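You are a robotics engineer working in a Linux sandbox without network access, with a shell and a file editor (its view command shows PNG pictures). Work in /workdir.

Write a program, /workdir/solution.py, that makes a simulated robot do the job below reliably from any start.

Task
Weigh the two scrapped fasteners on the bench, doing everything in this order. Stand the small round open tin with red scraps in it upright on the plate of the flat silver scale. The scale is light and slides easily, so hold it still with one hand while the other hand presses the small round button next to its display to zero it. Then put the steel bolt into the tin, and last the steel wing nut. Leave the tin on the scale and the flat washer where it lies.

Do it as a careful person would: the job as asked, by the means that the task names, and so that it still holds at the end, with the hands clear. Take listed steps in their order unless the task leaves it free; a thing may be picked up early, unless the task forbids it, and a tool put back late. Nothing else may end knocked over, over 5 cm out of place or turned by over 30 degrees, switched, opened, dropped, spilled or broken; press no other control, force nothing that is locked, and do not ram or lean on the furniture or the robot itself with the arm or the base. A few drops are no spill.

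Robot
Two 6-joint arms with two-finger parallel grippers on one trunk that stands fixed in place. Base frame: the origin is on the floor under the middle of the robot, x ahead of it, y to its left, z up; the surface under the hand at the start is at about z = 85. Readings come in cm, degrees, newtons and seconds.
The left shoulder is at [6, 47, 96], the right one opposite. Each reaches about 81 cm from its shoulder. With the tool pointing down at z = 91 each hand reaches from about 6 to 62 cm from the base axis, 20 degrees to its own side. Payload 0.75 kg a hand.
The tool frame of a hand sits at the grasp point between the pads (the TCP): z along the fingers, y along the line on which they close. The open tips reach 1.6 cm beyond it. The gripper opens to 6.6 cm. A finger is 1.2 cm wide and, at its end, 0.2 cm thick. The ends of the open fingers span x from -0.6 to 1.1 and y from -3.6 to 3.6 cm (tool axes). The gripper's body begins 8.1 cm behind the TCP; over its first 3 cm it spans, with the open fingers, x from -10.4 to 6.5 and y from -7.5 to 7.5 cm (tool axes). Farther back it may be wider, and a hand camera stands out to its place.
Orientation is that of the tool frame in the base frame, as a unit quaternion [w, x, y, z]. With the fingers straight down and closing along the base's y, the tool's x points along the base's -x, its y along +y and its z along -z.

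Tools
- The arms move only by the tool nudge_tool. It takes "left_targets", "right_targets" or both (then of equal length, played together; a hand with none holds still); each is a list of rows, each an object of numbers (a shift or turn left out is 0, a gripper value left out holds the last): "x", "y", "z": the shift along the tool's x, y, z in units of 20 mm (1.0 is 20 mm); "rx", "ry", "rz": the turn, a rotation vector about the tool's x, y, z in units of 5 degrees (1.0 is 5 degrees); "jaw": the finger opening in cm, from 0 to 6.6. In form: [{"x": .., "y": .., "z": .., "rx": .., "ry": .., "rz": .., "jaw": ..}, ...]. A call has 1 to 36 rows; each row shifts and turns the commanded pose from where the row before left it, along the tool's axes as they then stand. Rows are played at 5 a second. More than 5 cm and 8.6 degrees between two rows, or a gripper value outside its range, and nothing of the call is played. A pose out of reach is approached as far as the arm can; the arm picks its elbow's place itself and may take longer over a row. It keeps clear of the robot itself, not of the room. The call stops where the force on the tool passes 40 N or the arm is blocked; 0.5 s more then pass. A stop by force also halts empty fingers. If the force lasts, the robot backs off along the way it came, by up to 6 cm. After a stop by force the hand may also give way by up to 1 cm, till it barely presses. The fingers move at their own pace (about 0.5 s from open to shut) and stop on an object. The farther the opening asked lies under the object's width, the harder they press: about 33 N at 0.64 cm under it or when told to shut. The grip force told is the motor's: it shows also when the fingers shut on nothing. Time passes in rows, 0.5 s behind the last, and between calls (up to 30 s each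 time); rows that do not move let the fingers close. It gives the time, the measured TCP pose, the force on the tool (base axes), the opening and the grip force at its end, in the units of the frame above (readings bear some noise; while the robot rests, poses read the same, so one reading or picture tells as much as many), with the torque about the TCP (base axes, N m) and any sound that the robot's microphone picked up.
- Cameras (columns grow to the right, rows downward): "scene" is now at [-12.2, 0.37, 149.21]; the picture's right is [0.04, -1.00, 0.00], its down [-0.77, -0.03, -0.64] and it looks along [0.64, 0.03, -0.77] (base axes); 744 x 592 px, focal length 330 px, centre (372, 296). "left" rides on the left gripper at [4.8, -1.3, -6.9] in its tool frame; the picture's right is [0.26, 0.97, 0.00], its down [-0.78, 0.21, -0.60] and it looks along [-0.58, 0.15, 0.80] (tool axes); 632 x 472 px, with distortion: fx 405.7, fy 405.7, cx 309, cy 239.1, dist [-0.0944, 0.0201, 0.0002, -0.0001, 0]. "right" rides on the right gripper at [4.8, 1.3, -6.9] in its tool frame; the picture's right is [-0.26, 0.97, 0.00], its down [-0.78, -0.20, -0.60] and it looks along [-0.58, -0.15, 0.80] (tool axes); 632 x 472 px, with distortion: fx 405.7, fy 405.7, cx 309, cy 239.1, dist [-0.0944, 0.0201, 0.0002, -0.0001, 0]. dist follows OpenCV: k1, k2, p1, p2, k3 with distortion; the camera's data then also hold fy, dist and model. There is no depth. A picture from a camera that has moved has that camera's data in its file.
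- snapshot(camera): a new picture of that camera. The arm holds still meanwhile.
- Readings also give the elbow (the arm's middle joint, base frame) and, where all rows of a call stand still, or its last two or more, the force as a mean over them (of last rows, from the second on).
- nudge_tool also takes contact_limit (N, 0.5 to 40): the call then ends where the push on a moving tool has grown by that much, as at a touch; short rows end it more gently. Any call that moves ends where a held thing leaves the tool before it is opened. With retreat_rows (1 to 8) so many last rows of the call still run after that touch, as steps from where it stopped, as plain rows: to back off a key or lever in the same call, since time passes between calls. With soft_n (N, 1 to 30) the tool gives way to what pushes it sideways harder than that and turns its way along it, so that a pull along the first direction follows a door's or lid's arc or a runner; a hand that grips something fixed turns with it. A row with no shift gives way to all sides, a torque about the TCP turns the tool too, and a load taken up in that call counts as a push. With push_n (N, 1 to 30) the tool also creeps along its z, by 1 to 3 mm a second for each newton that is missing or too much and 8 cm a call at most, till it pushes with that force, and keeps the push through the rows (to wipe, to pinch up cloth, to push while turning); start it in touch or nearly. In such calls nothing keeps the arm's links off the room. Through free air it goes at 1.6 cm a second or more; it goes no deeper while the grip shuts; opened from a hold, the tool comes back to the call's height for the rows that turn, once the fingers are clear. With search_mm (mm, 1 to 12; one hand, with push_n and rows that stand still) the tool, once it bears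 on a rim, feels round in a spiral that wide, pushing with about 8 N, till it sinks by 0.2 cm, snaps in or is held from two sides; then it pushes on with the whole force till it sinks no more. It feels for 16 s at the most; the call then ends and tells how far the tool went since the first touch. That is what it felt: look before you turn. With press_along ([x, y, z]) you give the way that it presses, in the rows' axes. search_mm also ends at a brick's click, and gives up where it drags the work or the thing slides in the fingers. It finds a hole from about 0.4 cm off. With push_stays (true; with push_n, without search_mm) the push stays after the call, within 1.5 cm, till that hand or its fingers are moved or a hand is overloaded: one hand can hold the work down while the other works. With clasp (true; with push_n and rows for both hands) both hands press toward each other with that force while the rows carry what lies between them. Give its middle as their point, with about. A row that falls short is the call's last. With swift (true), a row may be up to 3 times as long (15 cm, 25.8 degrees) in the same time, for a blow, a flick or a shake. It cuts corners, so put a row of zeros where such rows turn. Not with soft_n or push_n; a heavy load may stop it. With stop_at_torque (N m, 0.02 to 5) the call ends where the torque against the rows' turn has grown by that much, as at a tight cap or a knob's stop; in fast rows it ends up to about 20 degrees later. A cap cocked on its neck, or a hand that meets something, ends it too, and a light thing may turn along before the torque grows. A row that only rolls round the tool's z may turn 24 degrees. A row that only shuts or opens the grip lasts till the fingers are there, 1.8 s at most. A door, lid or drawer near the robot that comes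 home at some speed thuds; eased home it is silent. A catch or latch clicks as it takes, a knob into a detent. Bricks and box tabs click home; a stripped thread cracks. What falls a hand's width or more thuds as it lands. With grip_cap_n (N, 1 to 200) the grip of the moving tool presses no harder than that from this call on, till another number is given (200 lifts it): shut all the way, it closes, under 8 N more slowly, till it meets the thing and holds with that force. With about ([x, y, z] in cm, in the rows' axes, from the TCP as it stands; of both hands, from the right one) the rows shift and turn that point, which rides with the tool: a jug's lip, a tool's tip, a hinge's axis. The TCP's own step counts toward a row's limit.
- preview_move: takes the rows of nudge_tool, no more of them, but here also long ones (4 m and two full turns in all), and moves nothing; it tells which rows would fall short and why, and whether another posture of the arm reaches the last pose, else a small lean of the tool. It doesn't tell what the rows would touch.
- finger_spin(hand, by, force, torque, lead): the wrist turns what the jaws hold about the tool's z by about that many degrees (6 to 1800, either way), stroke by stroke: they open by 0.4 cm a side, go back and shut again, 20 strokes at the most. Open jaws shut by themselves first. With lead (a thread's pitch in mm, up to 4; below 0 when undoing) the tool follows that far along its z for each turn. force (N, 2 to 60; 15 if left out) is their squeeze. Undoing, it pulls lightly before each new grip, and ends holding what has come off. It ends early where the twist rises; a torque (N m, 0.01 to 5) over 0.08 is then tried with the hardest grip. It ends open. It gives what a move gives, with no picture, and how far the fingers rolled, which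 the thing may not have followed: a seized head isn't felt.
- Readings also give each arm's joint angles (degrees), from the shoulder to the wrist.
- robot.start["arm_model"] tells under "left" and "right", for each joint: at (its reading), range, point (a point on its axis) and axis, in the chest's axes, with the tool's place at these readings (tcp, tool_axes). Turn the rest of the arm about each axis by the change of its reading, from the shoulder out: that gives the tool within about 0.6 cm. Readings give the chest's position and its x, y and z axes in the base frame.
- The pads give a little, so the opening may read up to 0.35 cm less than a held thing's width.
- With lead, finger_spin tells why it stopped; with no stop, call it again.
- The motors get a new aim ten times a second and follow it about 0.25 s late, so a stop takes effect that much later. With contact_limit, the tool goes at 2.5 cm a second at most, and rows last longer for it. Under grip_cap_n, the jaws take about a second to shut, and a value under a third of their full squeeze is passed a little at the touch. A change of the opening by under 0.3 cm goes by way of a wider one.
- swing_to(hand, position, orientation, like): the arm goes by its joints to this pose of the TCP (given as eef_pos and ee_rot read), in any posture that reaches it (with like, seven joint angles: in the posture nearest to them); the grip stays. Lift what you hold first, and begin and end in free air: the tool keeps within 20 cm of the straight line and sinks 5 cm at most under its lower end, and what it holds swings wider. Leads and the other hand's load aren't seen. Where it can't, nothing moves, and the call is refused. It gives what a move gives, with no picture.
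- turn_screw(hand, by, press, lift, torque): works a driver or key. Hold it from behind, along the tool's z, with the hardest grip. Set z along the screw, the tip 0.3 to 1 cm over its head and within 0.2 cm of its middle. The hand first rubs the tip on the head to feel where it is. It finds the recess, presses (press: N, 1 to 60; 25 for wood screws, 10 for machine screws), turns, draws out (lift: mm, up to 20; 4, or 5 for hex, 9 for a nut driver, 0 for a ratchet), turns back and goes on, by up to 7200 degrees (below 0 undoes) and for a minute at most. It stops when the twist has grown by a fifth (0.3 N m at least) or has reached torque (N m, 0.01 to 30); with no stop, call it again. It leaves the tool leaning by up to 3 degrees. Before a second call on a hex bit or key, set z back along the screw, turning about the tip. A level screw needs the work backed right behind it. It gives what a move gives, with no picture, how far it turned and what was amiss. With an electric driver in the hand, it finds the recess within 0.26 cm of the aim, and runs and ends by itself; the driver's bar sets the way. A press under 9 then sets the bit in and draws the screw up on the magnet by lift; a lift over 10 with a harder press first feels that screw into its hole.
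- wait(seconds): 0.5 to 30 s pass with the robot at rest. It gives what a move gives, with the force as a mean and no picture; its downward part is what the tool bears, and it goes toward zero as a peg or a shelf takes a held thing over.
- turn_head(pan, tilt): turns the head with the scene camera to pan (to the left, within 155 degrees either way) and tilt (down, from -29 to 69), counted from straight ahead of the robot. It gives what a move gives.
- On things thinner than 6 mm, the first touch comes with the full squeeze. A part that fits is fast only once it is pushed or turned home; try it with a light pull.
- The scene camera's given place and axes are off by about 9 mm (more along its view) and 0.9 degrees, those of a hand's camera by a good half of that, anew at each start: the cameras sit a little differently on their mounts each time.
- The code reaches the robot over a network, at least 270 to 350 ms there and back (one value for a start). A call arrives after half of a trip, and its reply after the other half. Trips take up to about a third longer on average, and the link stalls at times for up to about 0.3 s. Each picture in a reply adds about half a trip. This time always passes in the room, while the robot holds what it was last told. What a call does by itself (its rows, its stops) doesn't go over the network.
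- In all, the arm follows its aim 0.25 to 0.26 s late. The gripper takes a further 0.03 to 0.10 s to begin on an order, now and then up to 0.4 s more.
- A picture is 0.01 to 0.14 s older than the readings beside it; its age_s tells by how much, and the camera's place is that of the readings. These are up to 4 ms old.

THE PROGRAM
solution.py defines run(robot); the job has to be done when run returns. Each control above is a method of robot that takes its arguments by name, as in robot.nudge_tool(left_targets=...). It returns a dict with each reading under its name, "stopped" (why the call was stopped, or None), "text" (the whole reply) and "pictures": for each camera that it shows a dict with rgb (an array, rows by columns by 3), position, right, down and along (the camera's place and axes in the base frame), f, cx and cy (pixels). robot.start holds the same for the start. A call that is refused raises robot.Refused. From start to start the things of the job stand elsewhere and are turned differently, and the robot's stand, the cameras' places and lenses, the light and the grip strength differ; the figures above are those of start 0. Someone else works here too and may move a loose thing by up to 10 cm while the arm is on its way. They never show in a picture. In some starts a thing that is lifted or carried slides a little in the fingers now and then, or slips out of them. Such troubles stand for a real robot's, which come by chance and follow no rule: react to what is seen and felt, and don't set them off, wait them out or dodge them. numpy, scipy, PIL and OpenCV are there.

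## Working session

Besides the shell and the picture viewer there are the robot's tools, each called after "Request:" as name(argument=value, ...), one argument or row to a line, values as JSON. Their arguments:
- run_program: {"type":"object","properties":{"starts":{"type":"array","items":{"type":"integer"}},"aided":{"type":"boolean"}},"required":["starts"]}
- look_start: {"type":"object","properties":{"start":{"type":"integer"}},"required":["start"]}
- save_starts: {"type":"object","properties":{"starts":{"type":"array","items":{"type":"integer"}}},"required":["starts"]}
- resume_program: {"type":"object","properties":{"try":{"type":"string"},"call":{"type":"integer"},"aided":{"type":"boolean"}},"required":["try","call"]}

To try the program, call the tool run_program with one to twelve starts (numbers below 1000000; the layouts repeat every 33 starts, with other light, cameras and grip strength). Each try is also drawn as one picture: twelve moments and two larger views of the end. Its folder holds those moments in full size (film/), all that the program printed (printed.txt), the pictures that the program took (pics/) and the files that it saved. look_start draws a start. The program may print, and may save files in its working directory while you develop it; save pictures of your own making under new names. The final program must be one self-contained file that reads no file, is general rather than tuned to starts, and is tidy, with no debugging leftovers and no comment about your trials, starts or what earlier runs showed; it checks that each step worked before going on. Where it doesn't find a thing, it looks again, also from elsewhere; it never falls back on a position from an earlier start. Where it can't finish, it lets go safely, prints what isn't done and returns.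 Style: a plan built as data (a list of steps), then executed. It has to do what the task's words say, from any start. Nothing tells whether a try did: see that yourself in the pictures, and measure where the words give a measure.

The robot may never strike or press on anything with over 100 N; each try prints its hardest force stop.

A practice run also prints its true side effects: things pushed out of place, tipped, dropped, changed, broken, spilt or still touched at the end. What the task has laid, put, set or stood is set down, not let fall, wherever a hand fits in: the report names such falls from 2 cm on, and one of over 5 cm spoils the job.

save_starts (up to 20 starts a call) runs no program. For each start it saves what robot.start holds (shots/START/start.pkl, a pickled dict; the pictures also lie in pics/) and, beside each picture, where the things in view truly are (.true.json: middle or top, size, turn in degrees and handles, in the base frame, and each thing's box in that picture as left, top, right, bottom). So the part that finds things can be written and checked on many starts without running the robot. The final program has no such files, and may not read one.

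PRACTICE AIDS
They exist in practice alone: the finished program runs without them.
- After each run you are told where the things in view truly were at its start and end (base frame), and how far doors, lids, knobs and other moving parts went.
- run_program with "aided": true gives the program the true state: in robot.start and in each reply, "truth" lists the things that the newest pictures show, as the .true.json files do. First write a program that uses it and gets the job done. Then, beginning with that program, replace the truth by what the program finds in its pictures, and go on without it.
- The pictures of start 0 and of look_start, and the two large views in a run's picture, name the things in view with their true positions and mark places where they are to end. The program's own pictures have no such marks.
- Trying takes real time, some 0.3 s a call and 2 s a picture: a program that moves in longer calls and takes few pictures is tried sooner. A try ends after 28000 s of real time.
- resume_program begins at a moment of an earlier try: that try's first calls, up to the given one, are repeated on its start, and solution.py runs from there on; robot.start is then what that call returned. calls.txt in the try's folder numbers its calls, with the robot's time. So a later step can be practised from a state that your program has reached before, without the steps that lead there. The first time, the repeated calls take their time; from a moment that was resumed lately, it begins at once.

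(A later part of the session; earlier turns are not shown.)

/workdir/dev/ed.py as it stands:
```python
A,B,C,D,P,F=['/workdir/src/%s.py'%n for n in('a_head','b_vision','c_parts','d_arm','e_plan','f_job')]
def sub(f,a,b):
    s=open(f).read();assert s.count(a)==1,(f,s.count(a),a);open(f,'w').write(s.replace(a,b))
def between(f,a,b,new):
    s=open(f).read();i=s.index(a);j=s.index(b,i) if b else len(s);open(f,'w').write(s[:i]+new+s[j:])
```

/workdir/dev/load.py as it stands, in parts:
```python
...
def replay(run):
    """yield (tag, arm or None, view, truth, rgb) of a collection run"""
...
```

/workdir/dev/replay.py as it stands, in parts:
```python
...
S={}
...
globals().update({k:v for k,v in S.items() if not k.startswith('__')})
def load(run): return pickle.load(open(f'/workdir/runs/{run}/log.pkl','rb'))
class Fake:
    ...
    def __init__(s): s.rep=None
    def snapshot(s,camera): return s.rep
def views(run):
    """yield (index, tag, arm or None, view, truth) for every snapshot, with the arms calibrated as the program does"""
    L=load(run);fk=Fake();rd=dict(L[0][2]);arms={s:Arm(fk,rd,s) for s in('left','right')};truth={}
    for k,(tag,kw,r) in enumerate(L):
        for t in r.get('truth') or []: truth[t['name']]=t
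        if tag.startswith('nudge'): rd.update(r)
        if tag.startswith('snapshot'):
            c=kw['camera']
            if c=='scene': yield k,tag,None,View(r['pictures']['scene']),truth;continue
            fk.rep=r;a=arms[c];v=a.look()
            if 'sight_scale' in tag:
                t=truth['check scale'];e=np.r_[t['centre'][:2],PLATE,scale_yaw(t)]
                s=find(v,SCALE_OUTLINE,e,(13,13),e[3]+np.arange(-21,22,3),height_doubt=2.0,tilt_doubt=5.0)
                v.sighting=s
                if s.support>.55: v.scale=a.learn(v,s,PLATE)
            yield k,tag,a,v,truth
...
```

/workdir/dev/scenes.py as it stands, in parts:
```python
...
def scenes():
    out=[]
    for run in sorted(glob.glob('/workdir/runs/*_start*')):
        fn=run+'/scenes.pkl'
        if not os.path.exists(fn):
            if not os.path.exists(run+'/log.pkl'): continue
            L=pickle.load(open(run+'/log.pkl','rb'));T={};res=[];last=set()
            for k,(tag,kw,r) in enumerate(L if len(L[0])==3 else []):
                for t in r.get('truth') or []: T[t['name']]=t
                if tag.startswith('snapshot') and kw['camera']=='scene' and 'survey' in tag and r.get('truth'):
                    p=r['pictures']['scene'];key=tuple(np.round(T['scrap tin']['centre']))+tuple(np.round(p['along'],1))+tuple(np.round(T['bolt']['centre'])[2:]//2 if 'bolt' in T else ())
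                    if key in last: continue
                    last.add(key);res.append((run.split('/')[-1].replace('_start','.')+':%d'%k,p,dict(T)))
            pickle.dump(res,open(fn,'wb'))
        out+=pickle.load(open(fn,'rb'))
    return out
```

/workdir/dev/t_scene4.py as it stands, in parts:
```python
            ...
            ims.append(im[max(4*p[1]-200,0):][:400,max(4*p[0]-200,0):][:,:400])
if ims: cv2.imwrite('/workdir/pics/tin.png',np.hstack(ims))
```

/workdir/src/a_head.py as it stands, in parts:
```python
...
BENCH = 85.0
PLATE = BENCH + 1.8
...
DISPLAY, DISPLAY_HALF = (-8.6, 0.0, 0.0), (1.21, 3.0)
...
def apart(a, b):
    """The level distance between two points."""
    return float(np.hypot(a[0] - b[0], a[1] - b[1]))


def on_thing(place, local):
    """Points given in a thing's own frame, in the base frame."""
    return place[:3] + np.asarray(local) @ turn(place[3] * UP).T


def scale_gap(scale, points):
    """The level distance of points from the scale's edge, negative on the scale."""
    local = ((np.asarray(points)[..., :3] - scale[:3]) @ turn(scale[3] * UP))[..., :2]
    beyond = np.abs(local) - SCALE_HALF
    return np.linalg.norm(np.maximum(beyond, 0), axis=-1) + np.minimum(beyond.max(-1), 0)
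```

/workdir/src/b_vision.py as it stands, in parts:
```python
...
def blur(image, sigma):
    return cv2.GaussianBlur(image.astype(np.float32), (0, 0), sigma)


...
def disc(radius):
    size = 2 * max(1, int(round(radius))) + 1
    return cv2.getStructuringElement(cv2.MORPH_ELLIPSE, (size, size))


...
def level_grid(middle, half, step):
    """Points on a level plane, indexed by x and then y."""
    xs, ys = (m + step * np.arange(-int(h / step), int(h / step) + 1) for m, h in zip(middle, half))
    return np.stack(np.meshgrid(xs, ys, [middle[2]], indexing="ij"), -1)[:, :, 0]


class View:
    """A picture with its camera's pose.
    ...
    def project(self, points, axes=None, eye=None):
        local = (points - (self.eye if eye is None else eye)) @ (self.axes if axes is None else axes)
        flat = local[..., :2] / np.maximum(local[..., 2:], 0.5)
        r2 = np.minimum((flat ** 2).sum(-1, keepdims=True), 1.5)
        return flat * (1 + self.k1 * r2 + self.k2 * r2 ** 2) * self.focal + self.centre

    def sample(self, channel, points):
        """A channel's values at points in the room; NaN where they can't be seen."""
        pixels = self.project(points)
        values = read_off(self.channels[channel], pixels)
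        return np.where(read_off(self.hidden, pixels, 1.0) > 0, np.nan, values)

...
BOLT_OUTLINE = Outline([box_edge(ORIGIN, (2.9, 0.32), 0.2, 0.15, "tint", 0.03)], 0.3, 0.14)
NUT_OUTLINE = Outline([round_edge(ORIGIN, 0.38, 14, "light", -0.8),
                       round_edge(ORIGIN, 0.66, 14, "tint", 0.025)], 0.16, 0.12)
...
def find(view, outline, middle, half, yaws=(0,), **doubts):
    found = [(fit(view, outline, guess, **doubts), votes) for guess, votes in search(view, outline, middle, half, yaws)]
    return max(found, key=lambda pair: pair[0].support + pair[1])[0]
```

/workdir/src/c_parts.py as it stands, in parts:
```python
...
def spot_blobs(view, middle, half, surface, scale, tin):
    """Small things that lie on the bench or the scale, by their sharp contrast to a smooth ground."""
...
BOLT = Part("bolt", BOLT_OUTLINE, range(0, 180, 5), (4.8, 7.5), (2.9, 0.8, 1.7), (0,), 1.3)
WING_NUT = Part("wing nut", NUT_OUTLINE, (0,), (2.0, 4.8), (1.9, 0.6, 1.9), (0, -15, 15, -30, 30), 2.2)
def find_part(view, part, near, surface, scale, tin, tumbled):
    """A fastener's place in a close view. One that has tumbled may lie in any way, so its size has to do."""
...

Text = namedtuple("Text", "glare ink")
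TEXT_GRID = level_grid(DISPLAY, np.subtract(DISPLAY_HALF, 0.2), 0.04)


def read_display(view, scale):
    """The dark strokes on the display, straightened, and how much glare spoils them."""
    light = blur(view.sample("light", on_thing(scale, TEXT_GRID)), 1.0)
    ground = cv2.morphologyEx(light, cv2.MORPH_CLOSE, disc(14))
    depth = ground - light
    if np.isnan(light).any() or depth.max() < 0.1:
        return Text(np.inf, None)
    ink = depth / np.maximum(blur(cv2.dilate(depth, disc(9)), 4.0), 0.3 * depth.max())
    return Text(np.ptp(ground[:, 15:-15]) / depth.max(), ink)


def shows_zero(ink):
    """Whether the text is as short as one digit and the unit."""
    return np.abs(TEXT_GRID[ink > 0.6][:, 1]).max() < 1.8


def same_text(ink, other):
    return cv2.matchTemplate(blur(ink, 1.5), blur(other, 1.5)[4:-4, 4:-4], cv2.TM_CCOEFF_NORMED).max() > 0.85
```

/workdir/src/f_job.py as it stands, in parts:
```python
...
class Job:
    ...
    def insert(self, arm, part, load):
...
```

Request:
run_program(
  starts=[198,200,202,208],
  aided=true,
)

```text
start 198: the program ran to its end; ended at 347 s after 191 calls; force stops 0; side effects: none; picture: runs/018_start198/film.png
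truly, at the start (base frame, cm): scrap tin middle [27.9, 32.0, 88.5], turned -127.0 degrees; check scale pan top [30.3, -5.6, 86.8], turned -91.0 degrees; check scale middle [28.5, -5.6, 85.9], turned -91.0 degrees; check scale tare button middle [19.8, -11.0, 86.9], slid to -0.0 (shut 0.0, open 0.2); bolt middle [25.7, -27.1, 85.9], turned 165.0 degrees; wing nut middle [47.2, -29.8, 86.0], turned 98.0 degrees; washer middle [22.0, 15.0, 85.1], turned -90.0 degrees; used post cap middle [27.9, 32.0, 86.0], turned -127.0 degrees; used post cap middle [26.7, 33.7, 86.0], turned -127.0 degrees; right bench drawer middle [37.9, 0.0, 71.9], slid to 0.0 (shut 0.0, open 38.0)
truly, at the end (base frame, cm): scrap tin middle [30.2, -6.4, 90.3], turned -157.0 degrees; check scale middle [28.5, -5.6, 85.9], turned -91.0 degrees; check scale tare button middle [19.8, -11.0, 86.9], slid to -0.0 (shut 0.0, open 0.2); wing nut middle [30.6, -6.7, 88.2], turned -124.0 degrees; washer middle [22.0, 15.0, 85.1], turned -90.0 degrees; dark tray middle [61.5, 43.0, 87.5], turned -89.0 degrees; sample battery middle [55.3, 76.4, 89.6], turned -88.0 degrees
truly, parts that move: check scale tare button slides from 0 (shut) to 2 (open) mm: -0 at the start, -0 to 1.7 on the way, -0 at the end; right bench drawer slides from 0 (shut) to 380 (open) mm: 0 at the start, 0 to 0 on the way, 0 at the end; lane dial turns from -135 (shut) to 135 (open) degrees: -135 at the start, -135 to -135 on the way, -135 at the end; direction dial turns from -40 (shut) to 40 (open) degrees: 40 at the start, 40 to 40 on the way, 40 at the end; START key slides from 0 (shut) to 5 (open) mm: -0 at the start, -0 to -0 on the way, -0 at the end; STOP key slides from 0 (shut) to 5 (open) mm: -0 at the start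, -0 to -0 on the way, -0 at the end; clamp dial turns from -40 (shut) to 40 (open) degrees: -40 at the start, -40 to -40 on the way, -40 at the end; main switch of the conveyor turns from -40 (shut) to 40 (open) degrees: -40 at the start, -40 to -40 on the way, -40 at the end
Done: stand the tin on the scale
Done: hold the scale and zero it
dropped bolt [ 29.68  -9.21 100.4 ]
Trying to put the bolt into the tin: the bolt isn't in the right hand
Done: put the bolt into the tin
dropped wing nut [ 39.06 -13.99  99.81]
Trying to put the wing nut into the tin: the wing nut isn't in the right hand
Done: put the wing nut into the tin
Done: leave the tin on the scale with the hands clear

start 200: the program ran to its end; ended at 412 s after 228 calls; force stops 0; side effects: none; picture: runs/018_start200/film.png
truly, at the start (base frame, cm): scrap tin middle [27.7, 28.8, 88.5], turned -35.0 degrees; check scale pan top [39.1, -2.5, 86.8], turned -82.0 degrees; check scale middle [37.3, -2.8, 85.9], turned -82.0 degrees; check scale tare button middle [29.6, -9.5, 86.9], slid to -0.0 (shut 0.0, open 0.2); bolt middle [35.0, -30.4, 85.9], turned 96.0 degrees; wing nut middle [33.7, -22.2, 86.0], turned 53.0 degrees; washer middle [27.0, 12.4, 85.1], turned -90.0 degrees; used post cap middle [27.7, 28.8, 86.0], turned -35.0 degrees; used post cap middle [29.3, 30.1, 86.0], turned -35.0 degrees; right bench drawer middle [37.9, 10.0, 71.9], slid to 0.0 (shut 0.0, open 38.0)
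truly, at the end (base frame, cm): scrap tin middle [38.0, -1.8, 90.3], turned -60.0 degrees; check scale middle [37.3, -2.8, 85.9], turned -82.0 degrees; check scale tare button middle [29.6, -9.5, 86.9], slid to -0.0 (shut 0.0, open 0.2); bolt middle [39.8, -13.8, 85.5], turned 150.0 degrees; wing nut middle [33.7, -22.2, 86.0], turned 53.0 degrees; dark tray middle [61.5, 53.0, 87.5], turned -89.0 degrees; washer middle [27.0, 12.4, 85.1], turned -90.0 degrees
truly, parts that move: check scale tare button slides from 0 (shut) to 2 (open) mm: -0 at the start, -0 to 2 on the way, -0 at the end; right bench drawer slides from 0 (shut) to 380 (open) mm: 0 at the start, 0 to 0 on the way, 0 at the end; direction dial turns from -40 (shut) to 40 (open) degrees: 40 at the start, 40 to 40 on the way, 40 at the end; lane dial turns from -135 (shut) to 135 (open) degrees: -135 at the start, -135 to -135 on the way, -135 at the end
Done: stand the tin on the scale
Done: hold the scale and zero it
dropped bolt [ 37.41 -13.81 101.29]
Trying to put the bolt into the tin: the bolt isn't in the right hand
Trying to put the bolt into the tin: the bolt isn't where it was seen
Trying to put the bolt into the tin: the bolt isn't where it was seen
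Trying to put the bolt into the tin: the bolt isn't in the right hand
Trying to put the bolt into the tin: the bolt isn't in the right hand
Not done: put the bolt into the tin; put the wing nut into the tin; leave the tin on the scale with the hands clear

start 202: the program ran to its end; ended at 499 s after 275 calls; force stops 0; side effects: none; picture: runs/018_start202/film.png
truly, at the start (base frame, cm): scrap tin middle [38.4, 36.2, 88.5], turned 108.0 degrees; check scale pan top [37.9, 14.5, 86.8], turned -82.0 degrees; check scale middle [36.1, 14.2, 85.9], turned -82.0 degrees; check scale tare button middle [28.4, 7.5, 86.9], slid to -0.0 (shut 0.0, open 0.2); bolt middle [36.4, -22.1, 85.9], turned -82.0 degrees; wing nut middle [35.7, -14.7, 86.0], turned 43.0 degrees; washer middle [27.0, 31.3, 85.1], turned -90.0 degrees; used post cap middle [36.3, 36.2, 86.0], turned 108.0 degrees; used post cap middle [38.4, 36.2, 86.0], turned 108.0 degrees; used post cap middle [40.5, 36.2, 86.0], turned 108.0 degrees
truly, at the end (base frame, cm): scrap tin middle [37.1, 13.3, 90.3], turned 111.0 degrees; check scale middle [36.1, 14.2, 85.9], turned -82.0 degrees; check scale tare button middle [28.4, 7.5, 86.9], slid to -0.0 (shut 0.0, open 0.2); bolt middle [36.4, -22.1, 85.9], turned -82.0 degrees; wing nut middle [35.7, -14.7, 86.0], turned 43.0 degrees; washer middle [27.0, 31.3, 85.1], turned -90.0 degrees; dark tray middle [61.5, 48.0, 87.5], turned -88.0 degrees
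truly, parts that move: check scale tare button slides from 0 (shut) to 2 (open) mm: -0 at the start, -0 to 2 on the way, -0 at the end; right bench drawer slides from 0 (shut) to 380 (open) mm: 0 at the start, 0 to 0 on the way, 0 at the end
Done: stand the tin on the scale
Trying to hold the scale and zero it: the display doesn't show zero
Trying to hold the scale and zero it: the display doesn't show zero
Trying to hold the scale and zero it: the display doesn't show zero
Trying to hold the scale and zero it: the display doesn't show zero
Trying to hold the scale and zero it: the display doesn't show zero
Not done: hold the scale and zero it; put the bolt into the tin; put the wing nut into the tin; leave the tin on the scale with the hands clear

start 208: the program ran to its end; ended at 419 s after 244 calls; force stops 0; side effects: none; picture: runs/018_start208/film.png
truly, at the start (base frame, cm): scrap tin middle [29.4, 21.3, 88.5], turned -39.0 degrees; check scale pan top [36.7, -5.1, 86.8], turned -75.0 degrees; check scale middle [35.0, -5.6, 85.9], turned -75.0 degrees; check scale tare button middle [28.1, -13.2, 86.9], slid to -0.0 (shut 0.0, open 0.2); bolt middle [33.1, -35.1, 85.9], turned -168.0 degrees; wing nut middle [48.5, -20.0, 86.0], turned -139.0 degrees; washer middle [27.0, 12.1, 85.1], turned -90.0 degrees; used post cap middle [27.7, 20.1, 86.0], turned -39.0 degrees; used post cap middle [29.4, 21.3, 86.0], turned -39.0 degrees; used post cap middle [31.1, 22.5, 86.0], turned -39.0 degrees; right bench drawer middle [37.9, 5.0, 71.9], slid to 0.0 (shut 0.0, open 38.0)
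truly, at the end (base frame, cm): scrap tin middle [36.6, -4.3, 90.3], turned -86.0 degrees; check scale middle [35.0, -5.6, 85.9], turned -75.0 degrees; check scale tare button middle [28.1, -13.2, 86.9], slid to -0.0 (shut 0.0, open 0.2); bolt middle [36.3, -4.8, 88.7], turned -118.0 degrees; wing nut middle [37.6, -6.1, 88.6], turned 124.0 degrees; dark tray middle [61.5, 48.0, 87.5], turned -89.0 degrees
truly, parts that move: check scale tare button slides from 0 (shut) to 2 (open) mm: -0 at the start, -0 to 2 on the way, -0 at the end; right bench drawer slides from 0 (shut) to 380 (open) mm: 0 at the start, 0 to 0 on the way, 0 at the end; lane dial turns from -135 (shut) to 135 (open) degrees: -135 at the start, -135 to -135 on the way, -135 at the end; direction dial turns from -40 (shut) to 40 (open) degrees: 40 at the start, 40 to 40 on the way, 40 at the end; START key slides from 0 (shut) to 5 (open) mm: -0 at the start, -0 to -0 on the way, -0 at the end; clamp dial turns from -40 (shut) to 40 (open) degrees: -40 at the start, -40 to -40 on the way, -40 at the end; STOP key slides from 0 (shut) to 5 (open) mm: -0 at the start, -0 to -0 on the way, -0 at the end; power switch of the date coder turns from 8 (shut) to -8 (open) degrees: 8 at the start, 8 to 8 on the way, 8 at the end
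Done: stand the tin on the scale
Done: hold the scale and zero it
dropped bolt [ 36.36 -15.33 101.08]
Trying to put the bolt into the tin: the bolt isn't in the right hand
Done: put the bolt into the tin
dropped wing nut [ 40.71 -10.12 100.67]
Trying to put the wing nut into the tin: the wing nut isn't in the right hand
Trying to put the wing nut into the tin: the wing nut lies out of the right hand's reach
Done: put the wing nut into the tin
Done: leave the tin on the scale with the hands clear
```

```bash
cd /workdir && python dev/audit.py runs/018_* | cut -c1-900; sed -i "s/if 'sight_scale' in tag:/if 'sight_scale' in tag or 'scale_views' in tag:/" dev/replay.py; cat > dev/t_disp2.py <<'E'
import sys;sys.path.insert(0,'/workdir/dev')
from replay import *
ims=[]
for spec in sys.argv[1:]:
  run,_,ks=spec.partition(':');ks=[int(x) for x in ks.split(',') if x]
  for k,tag,a,v,T in views(run):
    if 'look_at_display' in tag and hasattr(v,'scale') and (not ks or k in ks):
        t=read_display(v,v.scale)
        if t.ink is None: print(run,k,'none');continue
        print(run[-3:],k,a.side,'glare %.2f'%t.glare,'half %.2f'%np.abs(TEXT_GRID[t.ink>.6][:,1]).max(),'supp %.2f'%v.sighting.support)
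        g=level_grid(DISPLAY,np.add(DISPLAY_HALF,.3),.04);im=np.exp(v.sample('light',on_thing(v.scale,g)))-10
        a=np.nan_to_num(im)[::-1,::-1];b=np.zeros_like(a);b[12:12+t.ink.shape[0],12:12+t.ink.shape[1]]=np.clip(t.ink,0,1)[::-1,::-1]*255
        ims.append(cv2.resize(np.vstack([a,b]),None,fx=1.5,fy=1.5))
while len(ims)%5: ims.append(ims[0]*0)
cv2.imwrite('/workdir/pics/disp.png',np.vstack([np.hstack(ims[i:i+5]) for i in range(0,len(ims),5)]))
E
python dev/t_disp2.py 018_start202
```

```text
start198 18:gripl 0.23 z88.4 L3 | 27:down z90.1 L3 | 57:click | 87:gripr 0.84 z85.1 L0 | 90:GAP 0.00 z100.6 | 129:g nut->[ 47.8 -27.5  86. ] | 130:g nut->[ 48.9 -23.1  86. ] | 144:gripr 1.15 z85.0 L0 | 148:thud | 148:GAP 0.00 z100.0 | 170:gripr 1.15 z85.0 L1 | 183:in z88.9 L1 | END olt:IN nut:IN
start200 18:gripl 0.35 z88.3 L6 | 27:down z89.9 L5 | 60:click | 94:gripr 0.86 z85.0 L2 | 98:thud | 98:GAP 0.00 z101.1 | 187:gripr 0.00 z87.3 L37 | 224:gripr 0.00 z87.3 L37 | END olt:OUT[ 39.8 -13.8  85.5] nut:OUT[ 33.7 -22.2  86. ]
start202 17:gripl 0.23 z88.4 L6 | 27:down z90.1 L6 | 61:click | 112:click | 160:click | 209:click | 256:click | END olt:OUT[ 36.4 -22.1  85.9] nut:OUT[ 35.7 -14.7  86. ]
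start208 19:gripl 0.22 z88.4 L3 | 28:down z90.3 L4 | 58:click | 88:gripr 0.84 z85.1 L1 | 92:thud | 92:GAP 0.00 z101.0 | 112:gripr 0.83 z85.3 L9 | 129:in z88.6 L2 | 151:gripr 1.16 z85.1 L2 | 155:thud | 155:GAP 0.00 z100.6 | 222:gripr 1.15 z87.6 L22 | 236:in z88.5 L2 | 237:g nut->[37.6 -6.1 88.6] | END olt:IN nut:IN
202 79 right glare 0.93 half 2.80 supp 0.81
202 81 right glare 0.27 half 2.80 supp 0.84
202 129 right glare 0.84 half 2.80 supp 0.80
202 131 right glare 0.30 half 2.80 supp 0.85
202 177 right glare 0.71 half 2.80 supp 0.80
202 179 right glare 0.31 half 2.80 supp 0.84
202 224 right glare 1.09 half 2.80 supp 0.83
202 226 right glare 0.27 half 2.80 supp 0.87
202 271 right glare 0.86 half 2.80 supp 0.81
202 273 right glare 0.22 half 2.80 supp 0.87[ WARN:0@4.324] global loadsave.cpp:1063 imwrite_ Unsupported depth image for selected encoder is fallbacked to CV_8U.
```

View /workdir/pics/disp.png

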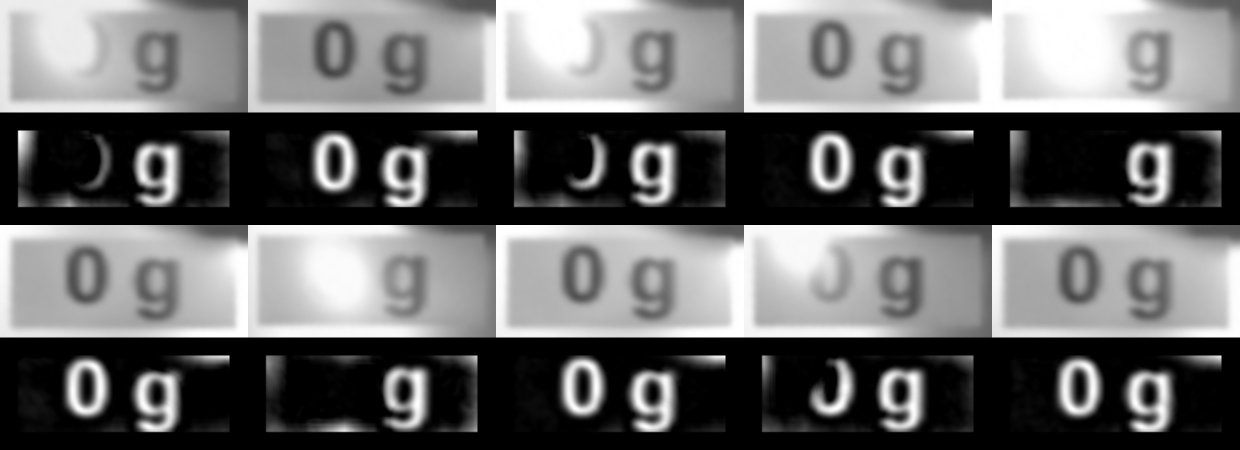

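```bash
cd /workdir && cat > dev/disps.py <<'E'
"""All hand views of the display: (name, label, light on a grid with margin)"""
import sys,os;sys.path.insert(0,'/workdir/dev')
from replay import *
G=level_grid(DISPLAY,np.add(DISPLAY_HALF,.2),.04)
def disps():
    out=[]
    for run in sorted(glob.glob('/workdir/runs/*_start*')):
        fn=run+'/disps.pkl';run=run.split('/')[-1]
        if not os.path.exists(fn):
            if run<'010' or not os.path.exists(f'/workdir/runs/{run}/log.pkl'): continue
            L=load(run);res=[]
            if not L[0][2].get('truth'): continue
            click=min([k for k,x in enumerate(L) if x[2].get('heard')=='click'],default=1e9)
            for k,tag,a,v,T in views(run):
                if hasattr(v,'scale'):
                    tin=T['scrap tin']['centre'];on=tin[2]>89.5
                    w=(0 if k>click else 86*on)+sum(g for n,g in(('bolt',42),('wing nut',14)) if n in T and T[n]['centre'][2]>86.9 and scale_gap(np.r_[T['check scale']['centre'],T['check scale']['yaw']+90],np.array(T[n]['centre']))<0)
                    res.append((run.replace('_start','.')+':%d'%k,w,v.sample('light',on_thing(v.scale,G))))
            pickle.dump(res,open(fn,'wb'))
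        out+=pickle.load(open(fn,'rb'))
    return out
E
cat > dev/t_disp3.py <<'E'
import sys;sys.path.insert(0,'/workdir/dev')
from disps import *
import replay
class V:
    def __init__(s,l): s.l=l
    def sample(s,c,pts):
        i,j=np.subtract(s.l.shape,pts.shape[:2])//2
        return s.l[i:i+pts.shape[0],j:j+pts.shape[1]]
D=[(n,w,read_display(V(l),np.zeros(4))) for n,w,l in disps()]
print(len(D),'none',sum(t.ink is None for n,w,t in D))
for lo,hi in((0,.33),(.33,.6),(.6,9)):
    X=[(n,w,t) for n,w,t in D if lo<=t.glare<hi]
    print('glare',lo,hi,len(X),'zero wrong:',[(n,w) for n,w,t in X if shows_zero(t.ink)!=(w==0)][:8])
def corr(a,b): return cv2.matchTemplate(blur(a, 1.5), blur(b, 1.5)[4:-4, 4:-4], cv2.TM_CCOEFF_NORMED).max()
X=[(n,w,t) for n,w,t in D if t.glare<.33];same=[];diff=[]
for i,(n,w,t) in enumerate(X):
    for m,u,s in X[:i]:
        if n.split(':')[0]==m.split(':')[0]: (same if w==u else diff).append((round(float(corr(t.ink,s.ink)),2),n,m.split(':')[1],w,u))
print(len(same),sorted(same)[:6]);print(len(diff),sorted(diff)[-6:])
E
time python dev/t_disp3.py
```

```text
233 none 0
glare 0 0.33 198 zero wrong: [('018.202:81', 0), ('018.202:131', 0), ('018.202:179', 0), ('018.202:226', 0), ('018.202:273', 0)]
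glare 0.33 0.6 14 zero wrong: []
glare 0.6 9 21 zero wrong: [('011.143:82', 0), ('011.155:75', 0), ('012.143:80', 0), ('018.202:79', 0), ('018.202:87', 0), ('018.202:129', 0), ('018.202:137', 0), ('018.202:177', 0)]
107 [(0.97, '011.137:111', '8', 0, 0), (0.97, '011.137:72', '8', 0, 0), (0.97, '012.143:82', '6', 0, 0), (0.97, '018.202:131', '6', 0, 0), (0.97, '018.202:179', '6', 0, 0), (0.97, '018.202:226', '6', 0, 0)]
399 [(0.95, '014.195:236', '45', 56, 86), (0.95, '014.196:154', '39', 56, 86), (0.95, '014.197:165', '37', 56, 86), (0.95, '014.197:165', '41', 56, 86), (0.95, '018.208:242', '37', 56, 86), (0.95, '018.208:242', '41', 56, 86)]
real	1m7.110s
user	1m3.245s
sys	0m3.173s
```

```bash
cd /workdir && python - <<'E'
import sys;sys.path.insert(0,'dev')
from ed import *
between(C,'Text = namedtuple','def same_text','''Text = namedtuple("Text", "glare ink")
TEXT_GRID = level_grid(DISPLAY, np.subtract(DISPLAY_HALF, 0.2), 0.04)
TEXT_BAND = np.s_[7:-7, 10:-10]


def read_display(view, scale):
    """The dark strokes on the display, straightened, and how much glare spoils them."""
    light = blur(view.sample("light", on_thing(scale, TEXT_GRID)), 1.0)
    ground = cv2.morphologyEx(light, cv2.MORPH_CLOSE, disc(14))[TEXT_BAND]
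    depth = ground - light[TEXT_BAND]
    if np.isnan(light).any() or depth.max() < 0.1:
        return Text(np.inf, None)
    ink = depth / np.maximum(blur(cv2.dilate(depth, disc(9)), 4.0), 0.3 * depth.max())
    return Text(np.ptp(ground) / depth.max(), ink)


def shows_zero(ink):
    """Whether the text is as short as one digit and the unit."""
    return np.abs(TEXT_GRID[TEXT_BAND][0, ink.mean(0) > 0.35, 1]).max(initial=0) < 1.7


''')
E
cat >> dev/t_disp3.py <<'E'
h=lambda t: np.abs(TEXT_GRID[TEXT_BAND][0, t.ink.mean(0) > 0.35, 1]).max(initial=0)
for u in(0,86,42,56): print(u,np.percentile([h(t) for n,w,t in D if w==u and t.glare<.5],[0,5,50,95,100]))
print([d for d in sorted(diff) if 86 not in d[3:]][-3:])
E
python dev/t_disp3.py
```

```text
233 none 0
glare 0 0.33 195 zero wrong: []
glare 0.33 0.6 17 zero wrong: []
glare 0.6 9 21 zero wrong: []
89 [(0.97, '010.124:182', '127', 42, 42), (0.97, '013.189:75', '6', 0, 0), (0.97, '018.202:226', '6', 0, 0), (0.97, '018.202:81', '6', 0, 0), (0.98, '010.124:163', '127', 42, 42), (0.98, '010.124:84', '8', 0, 0)]
394 [(0.93, '014.195:236', '45', 56, 86), (0.93, '014.197:165', '37', 56, 86), (0.93, '014.197:165', '41', 56, 86), (0.93, '018.208:242', '37', 56, 86), (0.93, '018.208:242', '41', 56, 86), (0.94, '012.165:143', '43', 56, 86)]
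0 [1.4  1.44 1.48 1.52 1.52]
86 [2.04 2.04 2.08 2.08 2.12]
42 [2.   2.   2.   2.08 2.08]
56 [2.04 2.04 2.04 2.08 2.08]
[(0.57, '014.191:153', '117', 56, 42), (0.57, '014.197:165', '130', 56, 42), (0.58, '012.174:185', '142', 56, 42)]
```

```bash
cd /workdir && python - <<'E'
import sys;sys.path.insert(0,'dev')
from ed import *
sub(C,".max(initial=0) < 1.7",".max(initial=0) < 1.75")
sub(C,".max() > 0.85",".max() > 0.8")
E
cat > dev/looks.py <<'E'
"""Tile the hand pictures of the calls whose tag holds a word: looks.py RUN word lo hi"""
import sys;sys.path.insert(0,'/workdir/dev')
from replay import *
L=load(sys.argv[1]);ims=[]
for k,(tag,kw,r) in enumerate(L):
    if tag.startswith('snapshot') and sys.argv[2] in tag and int(sys.argv[3])<=k<=int(sys.argv[4]):
        im=cv2.resize(r['pictures'][kw['camera']]['rgb'][...,::-1],(400,300),interpolation=cv2.INTER_AREA)
        cv2.putText(im,str(k)+kw['camera'][0],(0,25),0,.8,(255,0,255),2);ims.append(im);print(k,tag.split(' ')[-1].split('>')[1],end=' | ')
while len(ims)%3: ims.append(ims[0]*0)
cv2.imwrite('/workdir/pics/tin.png',np.vstack([np.hstack(ims[i:i+3]) for i in range(0,len(ims),3)]))
E
python dev/looks.py 018_start200 sight_part 98 150
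```

```text
109 find_fastener | 113 find_fastener | 117 find_fastener | 121 find_fastener | 127 pick_up | 135 find_fastener | 139 find_fastener | 142 find_fastener | 147 find_fastener | 
```

View /workdir/pics/tin.png

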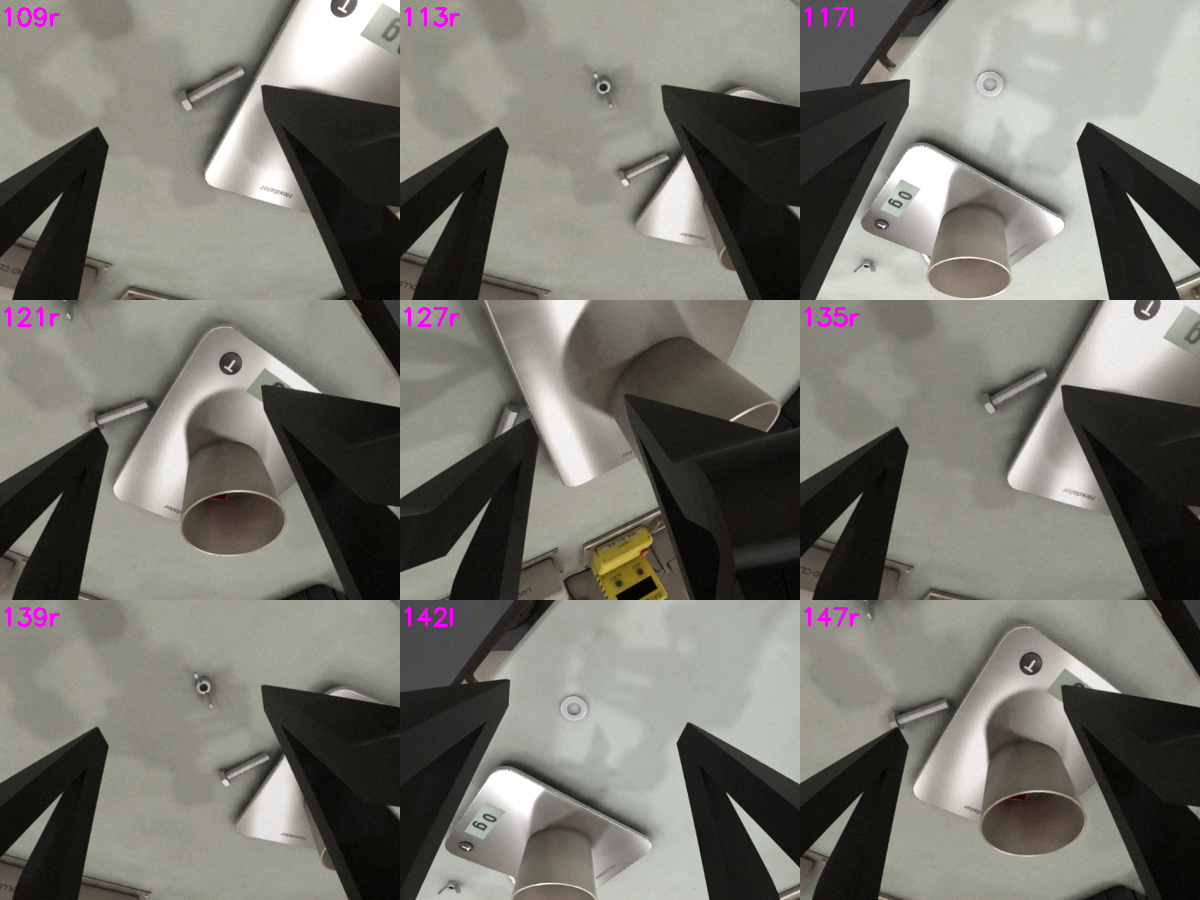

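```bash
cd /workdir && cat > dev/t_plate.py <<'E'
import sys;sys.path.insert(0,'/workdir/dev')
from replay import *
F=[];n=0
for run in sys.argv[1:]:
  run=run.split('/')[-1]
  for k,tag,a,v,T in views(run):
    if a is None: continue
    if hasattr(v,'scale'): a.sc=v.scale;a.off=np.r_[v.scale[:2]-T['check scale']['centre'][:2],0,0]
    if not hasattr(a,'sc') or T['scrap tin']['centre'][2]<90 or not('sight_part' in tag or hasattr(v,'scale')): continue
    t=T['scrap tin'];tin=np.r_[t['centre'][:2],t['foot_top_z'][1],0]+a.off
    on=[(nm,np.array(T[nm]['centre'])+a.off[:3]) for nm in('bolt','wing nut') if nm in T and 86.9<T[nm]['centre'][2]<89 and apart(T[nm]['centre'],t['centre'])>4]
    n+=1
    for b in spot_blobs(v,a.sc,(12,12),PLATE,a.sc,tin):
        if b.width<1.1: continue
        true=[nm for nm,c in on if apart(c,b.place)<2.5]
        row=(b.length,b.width,b.shade,b.contrast,find(v,BOLT_OUTLINE,b.place,[2.9]*2,BOLT.yaws).support,find(v,NUT_OUTLINE,b.place,[1.9]*2).support)
        if true: print('TRUE',run[-3:],k,true,np.array(row))
        elif 2<b.length<7.5: F.append(row)
F=np.array(F);print(n,'views',len(F),'false');print(np.percentile(F,[0,50,90,97,100],axis=0));print(F[F[:,3]>.15])
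E
python dev/t_plate.py runs/018_* runs/014_start19[1345] runs/013_start18[34]; python dev/t_part.py 018_start200:109,135 | cut -c1-300
```

```text
TRUE 208 168 ['wing nut'] [ 5.6   2.04 -0.29  0.48  0.46  0.68]
TRUE 208 170 ['wing nut'] [ 4.65  2.06 -0.43  0.41  0.46  0.64]
TRUE 208 173 ['wing nut'] [ 2.48  2.16 -0.24  0.35  0.5   0.89]
TRUE 208 175 ['wing nut'] [ 5.22  1.89 -0.23  0.43  0.46  0.64]
TRUE 208 182 ['wing nut'] [ 5.02  1.32 -0.12  0.46  0.28  0.68]
TRUE 208 187 ['wing nut'] [ 4.8   1.37 -0.06  0.35  0.49  0.79]
TRUE 208 200 ['wing nut'] [ 5.6   1.99 -0.3   0.5   0.48  0.57]
TRUE 208 202 ['wing nut'] [ 4.79  2.06 -0.45  0.38  0.46  0.64]
TRUE 208 207 ['wing nut'] [ 5.91  3.   -0.19  0.39  0.48  0.71]
150 views 20 false
[[ 2.21  1.11 -0.49  0.06  0.29  0.  ]
 [ 4.72  1.4  -0.29  0.14  0.49  0.27]
 [ 6.    2.32 -0.13  0.25  0.56  0.36]
 [ 6.36  3.43  0.04  0.32  0.6   0.44]
 [ 6.67  3.97  0.09  0.33  0.61  0.46]]
[[ 5.5   1.49 -0.32  0.15  0.49  0.25]
 [ 5.04  1.18 -0.37  0.16  0.49  0.21]
 [ 5.18  1.37 -0.36  0.15  0.46  0.25]
 [ 6.67  3.97  0.09  0.16  0.61  0.29]
 [ 4.66  2.24 -0.21  0.32  0.52  0.46]
 [ 5.26  1.94 -0.18  0.24  0.51  0.36]
 [ 3.19  1.16 -0.4   0.33  0.5   0.  ]
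 [ 2.78  1.19 -0.21  0.21  0.5   0.3 ]]
00 79 r b 0.1,-0.4,2 | 86 r b -0.1,-0.1,-0 | 109 r b 0.5,-0.4,-1 | 
   [('1.1', '5.6', '2.1', '0.96')] direct 0.95
113 r b 0.6,-0.5,1 | 117 l b NONE | 121 r b 0.4,-0.6,-0 | 127 r b NONE | 135 r b 0.4,-0.4,-1 | 
   [('1.2', '5.5', '2.1', '0.95')] direct 0.94
139 r b 0.4,-0.4,1 | 142 l b NONE | 147 r b 0.3,-0.5,-1 | 152 r b NONE | 160 r b 0.4,-0.4,-2 | 164 r b 0.5,-0.5,1 | 167 l b NONE | 172 r b 0.3,-0.5,-1 | 177 r b NONE | 195 r b 0.5,-0.4,-1 | 199 r b 0.6,-0.5,0 | 203 l b NONE | 207 r b 0.4,-0.5,-1 | 214 r b NONE | 
```

```bash
cd /workdir && cat > dev/rerun.py <<'E'
"""Feed a log to the current code and keep the arguments of find_part: parts(run) -> [(k, args, result, truth)]"""
import sys,os,copy;sys.path.insert(0,'/workdir/dev')
import replay
from replay import *
class End(BaseException): pass
class Bot:
    class Refused(Exception): pass
    def __init__(s,L): s.L=L;s.k=0;s.start=L[0][2];s.T={}
    def __getattr__(s,name):
        def call(**kw):
            s.k+=1
            if s.k>=len(s.L) or s.L[s.k][0].split(' ')[0]!=name or set(kw)!=set(s.L[s.k][1]): print('diverged at',s.k);raise End
            for t in s.L[s.k][2].get('truth') or []: s.T[t['name']]=t
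            return dict(s.L[s.k][2])
        return call
def parts(run):
    fn=f'/workdir/runs/{run}/parts.pkl'
    if not os.path.exists(fn):
        bot=Bot(load(run));out=[];orig=replay.S['find_part']
        def spy(view,part,*a):
            r=orig(view,part,*a);d=dict(view.__dict__);d['channels']={k:v.astype(np.float16) for k,v in d['channels'].items()}
            out.append((bot.k,d,part.name,a,r,dict(bot.T)));return r
        replay.S['find_part']=spy
        try: replay.S['run'](bot)
        except End: pass
        replay.S['find_part']=orig;pickle.dump(out,open(fn,'wb'))
    for k,d,name,a,r,T in pickle.load(open(fn,'rb')):
        v=View.__new__(View);v.__dict__.update(d);v.channels={k:x.astype(np.float32) for k,x in d['channels'].items()}
        yield k,v,BOLT if name=='bolt' else WING_NUT,a,r,T
if __name__=='__main__':
    ims=[]
    for spec in sys.argv[1:]:
        run,_,ks=spec.partition(':');ks=[int(x) for x in ks.split(',') if x]
        for k,v,part,(near,surface,scale,tin,tumbled),r,T in parts(run):
            now=find_part(v,part,near,surface,scale,tin,tumbled);t=np.array(T[part.name]['centre'])
            f=lambda p:'-' if p is None else '%.1f'%apart(p,t)
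            print(k,part.name[0],'P' if surface>BENCH else '',f(r),f(now),end=' | ')
            if k in ks:
                print('\n',[(f(b.place),round(b.length,1),round(b.width,1),round(float(b.contrast),2)) for b in spot_blobs(v,near,(10,10),surface,scale,tin)],scale[:2]-T['check scale']['centre'][:2])
                im=cv2.cvtColor(v.grey.astype(np.uint8),cv2.COLOR_GRAY2BGR)
                g=level_grid(np.r_[near[:2],surface+.8],(10,10),.06);fr=(open_bench if surface==BENCH else open_plate)(v,g,.06,scale,tin)
                for q in v.project(g[::5,::5][fr[::5,::5]]): cv2.circle(im,tuple(int(x) for x in q),1,(0,255,0),-1)
                ims.append(im)
        print()
    if ims: cv2.imwrite('/workdir/pics/tin.png',np.hstack(ims))
E
python dev/rerun.py 018_start200:109,113
```

```text
Done: stand the tin on the scale
Done: hold the scale and zero it
Trying to put the bolt into the tin: the bolt isn't in the right hand
Trying to put the bolt into the tin: the bolt isn't where it was seen
Trying to put the bolt into the tin: the bolt isn't where it was seen
Trying to put the bolt into the tin: the bolt isn't in the right hand
Trying to put the bolt into the tin: the bolt isn't in the right hand
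Not done: put the bolt into the tin; put the wing nut into the tin; leave the tin on the scale with the hands clear
79 b  0.3 0.3 | 86 b  0.2 0.2 | 109 b  - - | 
 [('1.7', np.float64(4.4), np.float64(2.1), 0.27)] [ 0.35 -0.95]
113 b  - - | 
 [('10.4', np.float64(3.9), np.float64(1.7), 0.4), ('2.3', np.float64(2.6), np.float64(1.1), 0.13)] [ 0.35 -0.95]
117 b  - - | 121 b P 6.7 6.7 | 127 b P - - | 135 b  - - | 139 b  - - | 142 b  - - | 147 b P 6.5 6.5 | 152 b P - - | 160 b  - - | 164 b  - - | 167 b  - - | 172 b P 6.5 6.5 | 177 b P 7.1 7.1 | 195 b  - - | 199 b  - - | 203 b  - - | 207 b P 6.5 6.5 | 214 b P 7.0 7.0 | 
```

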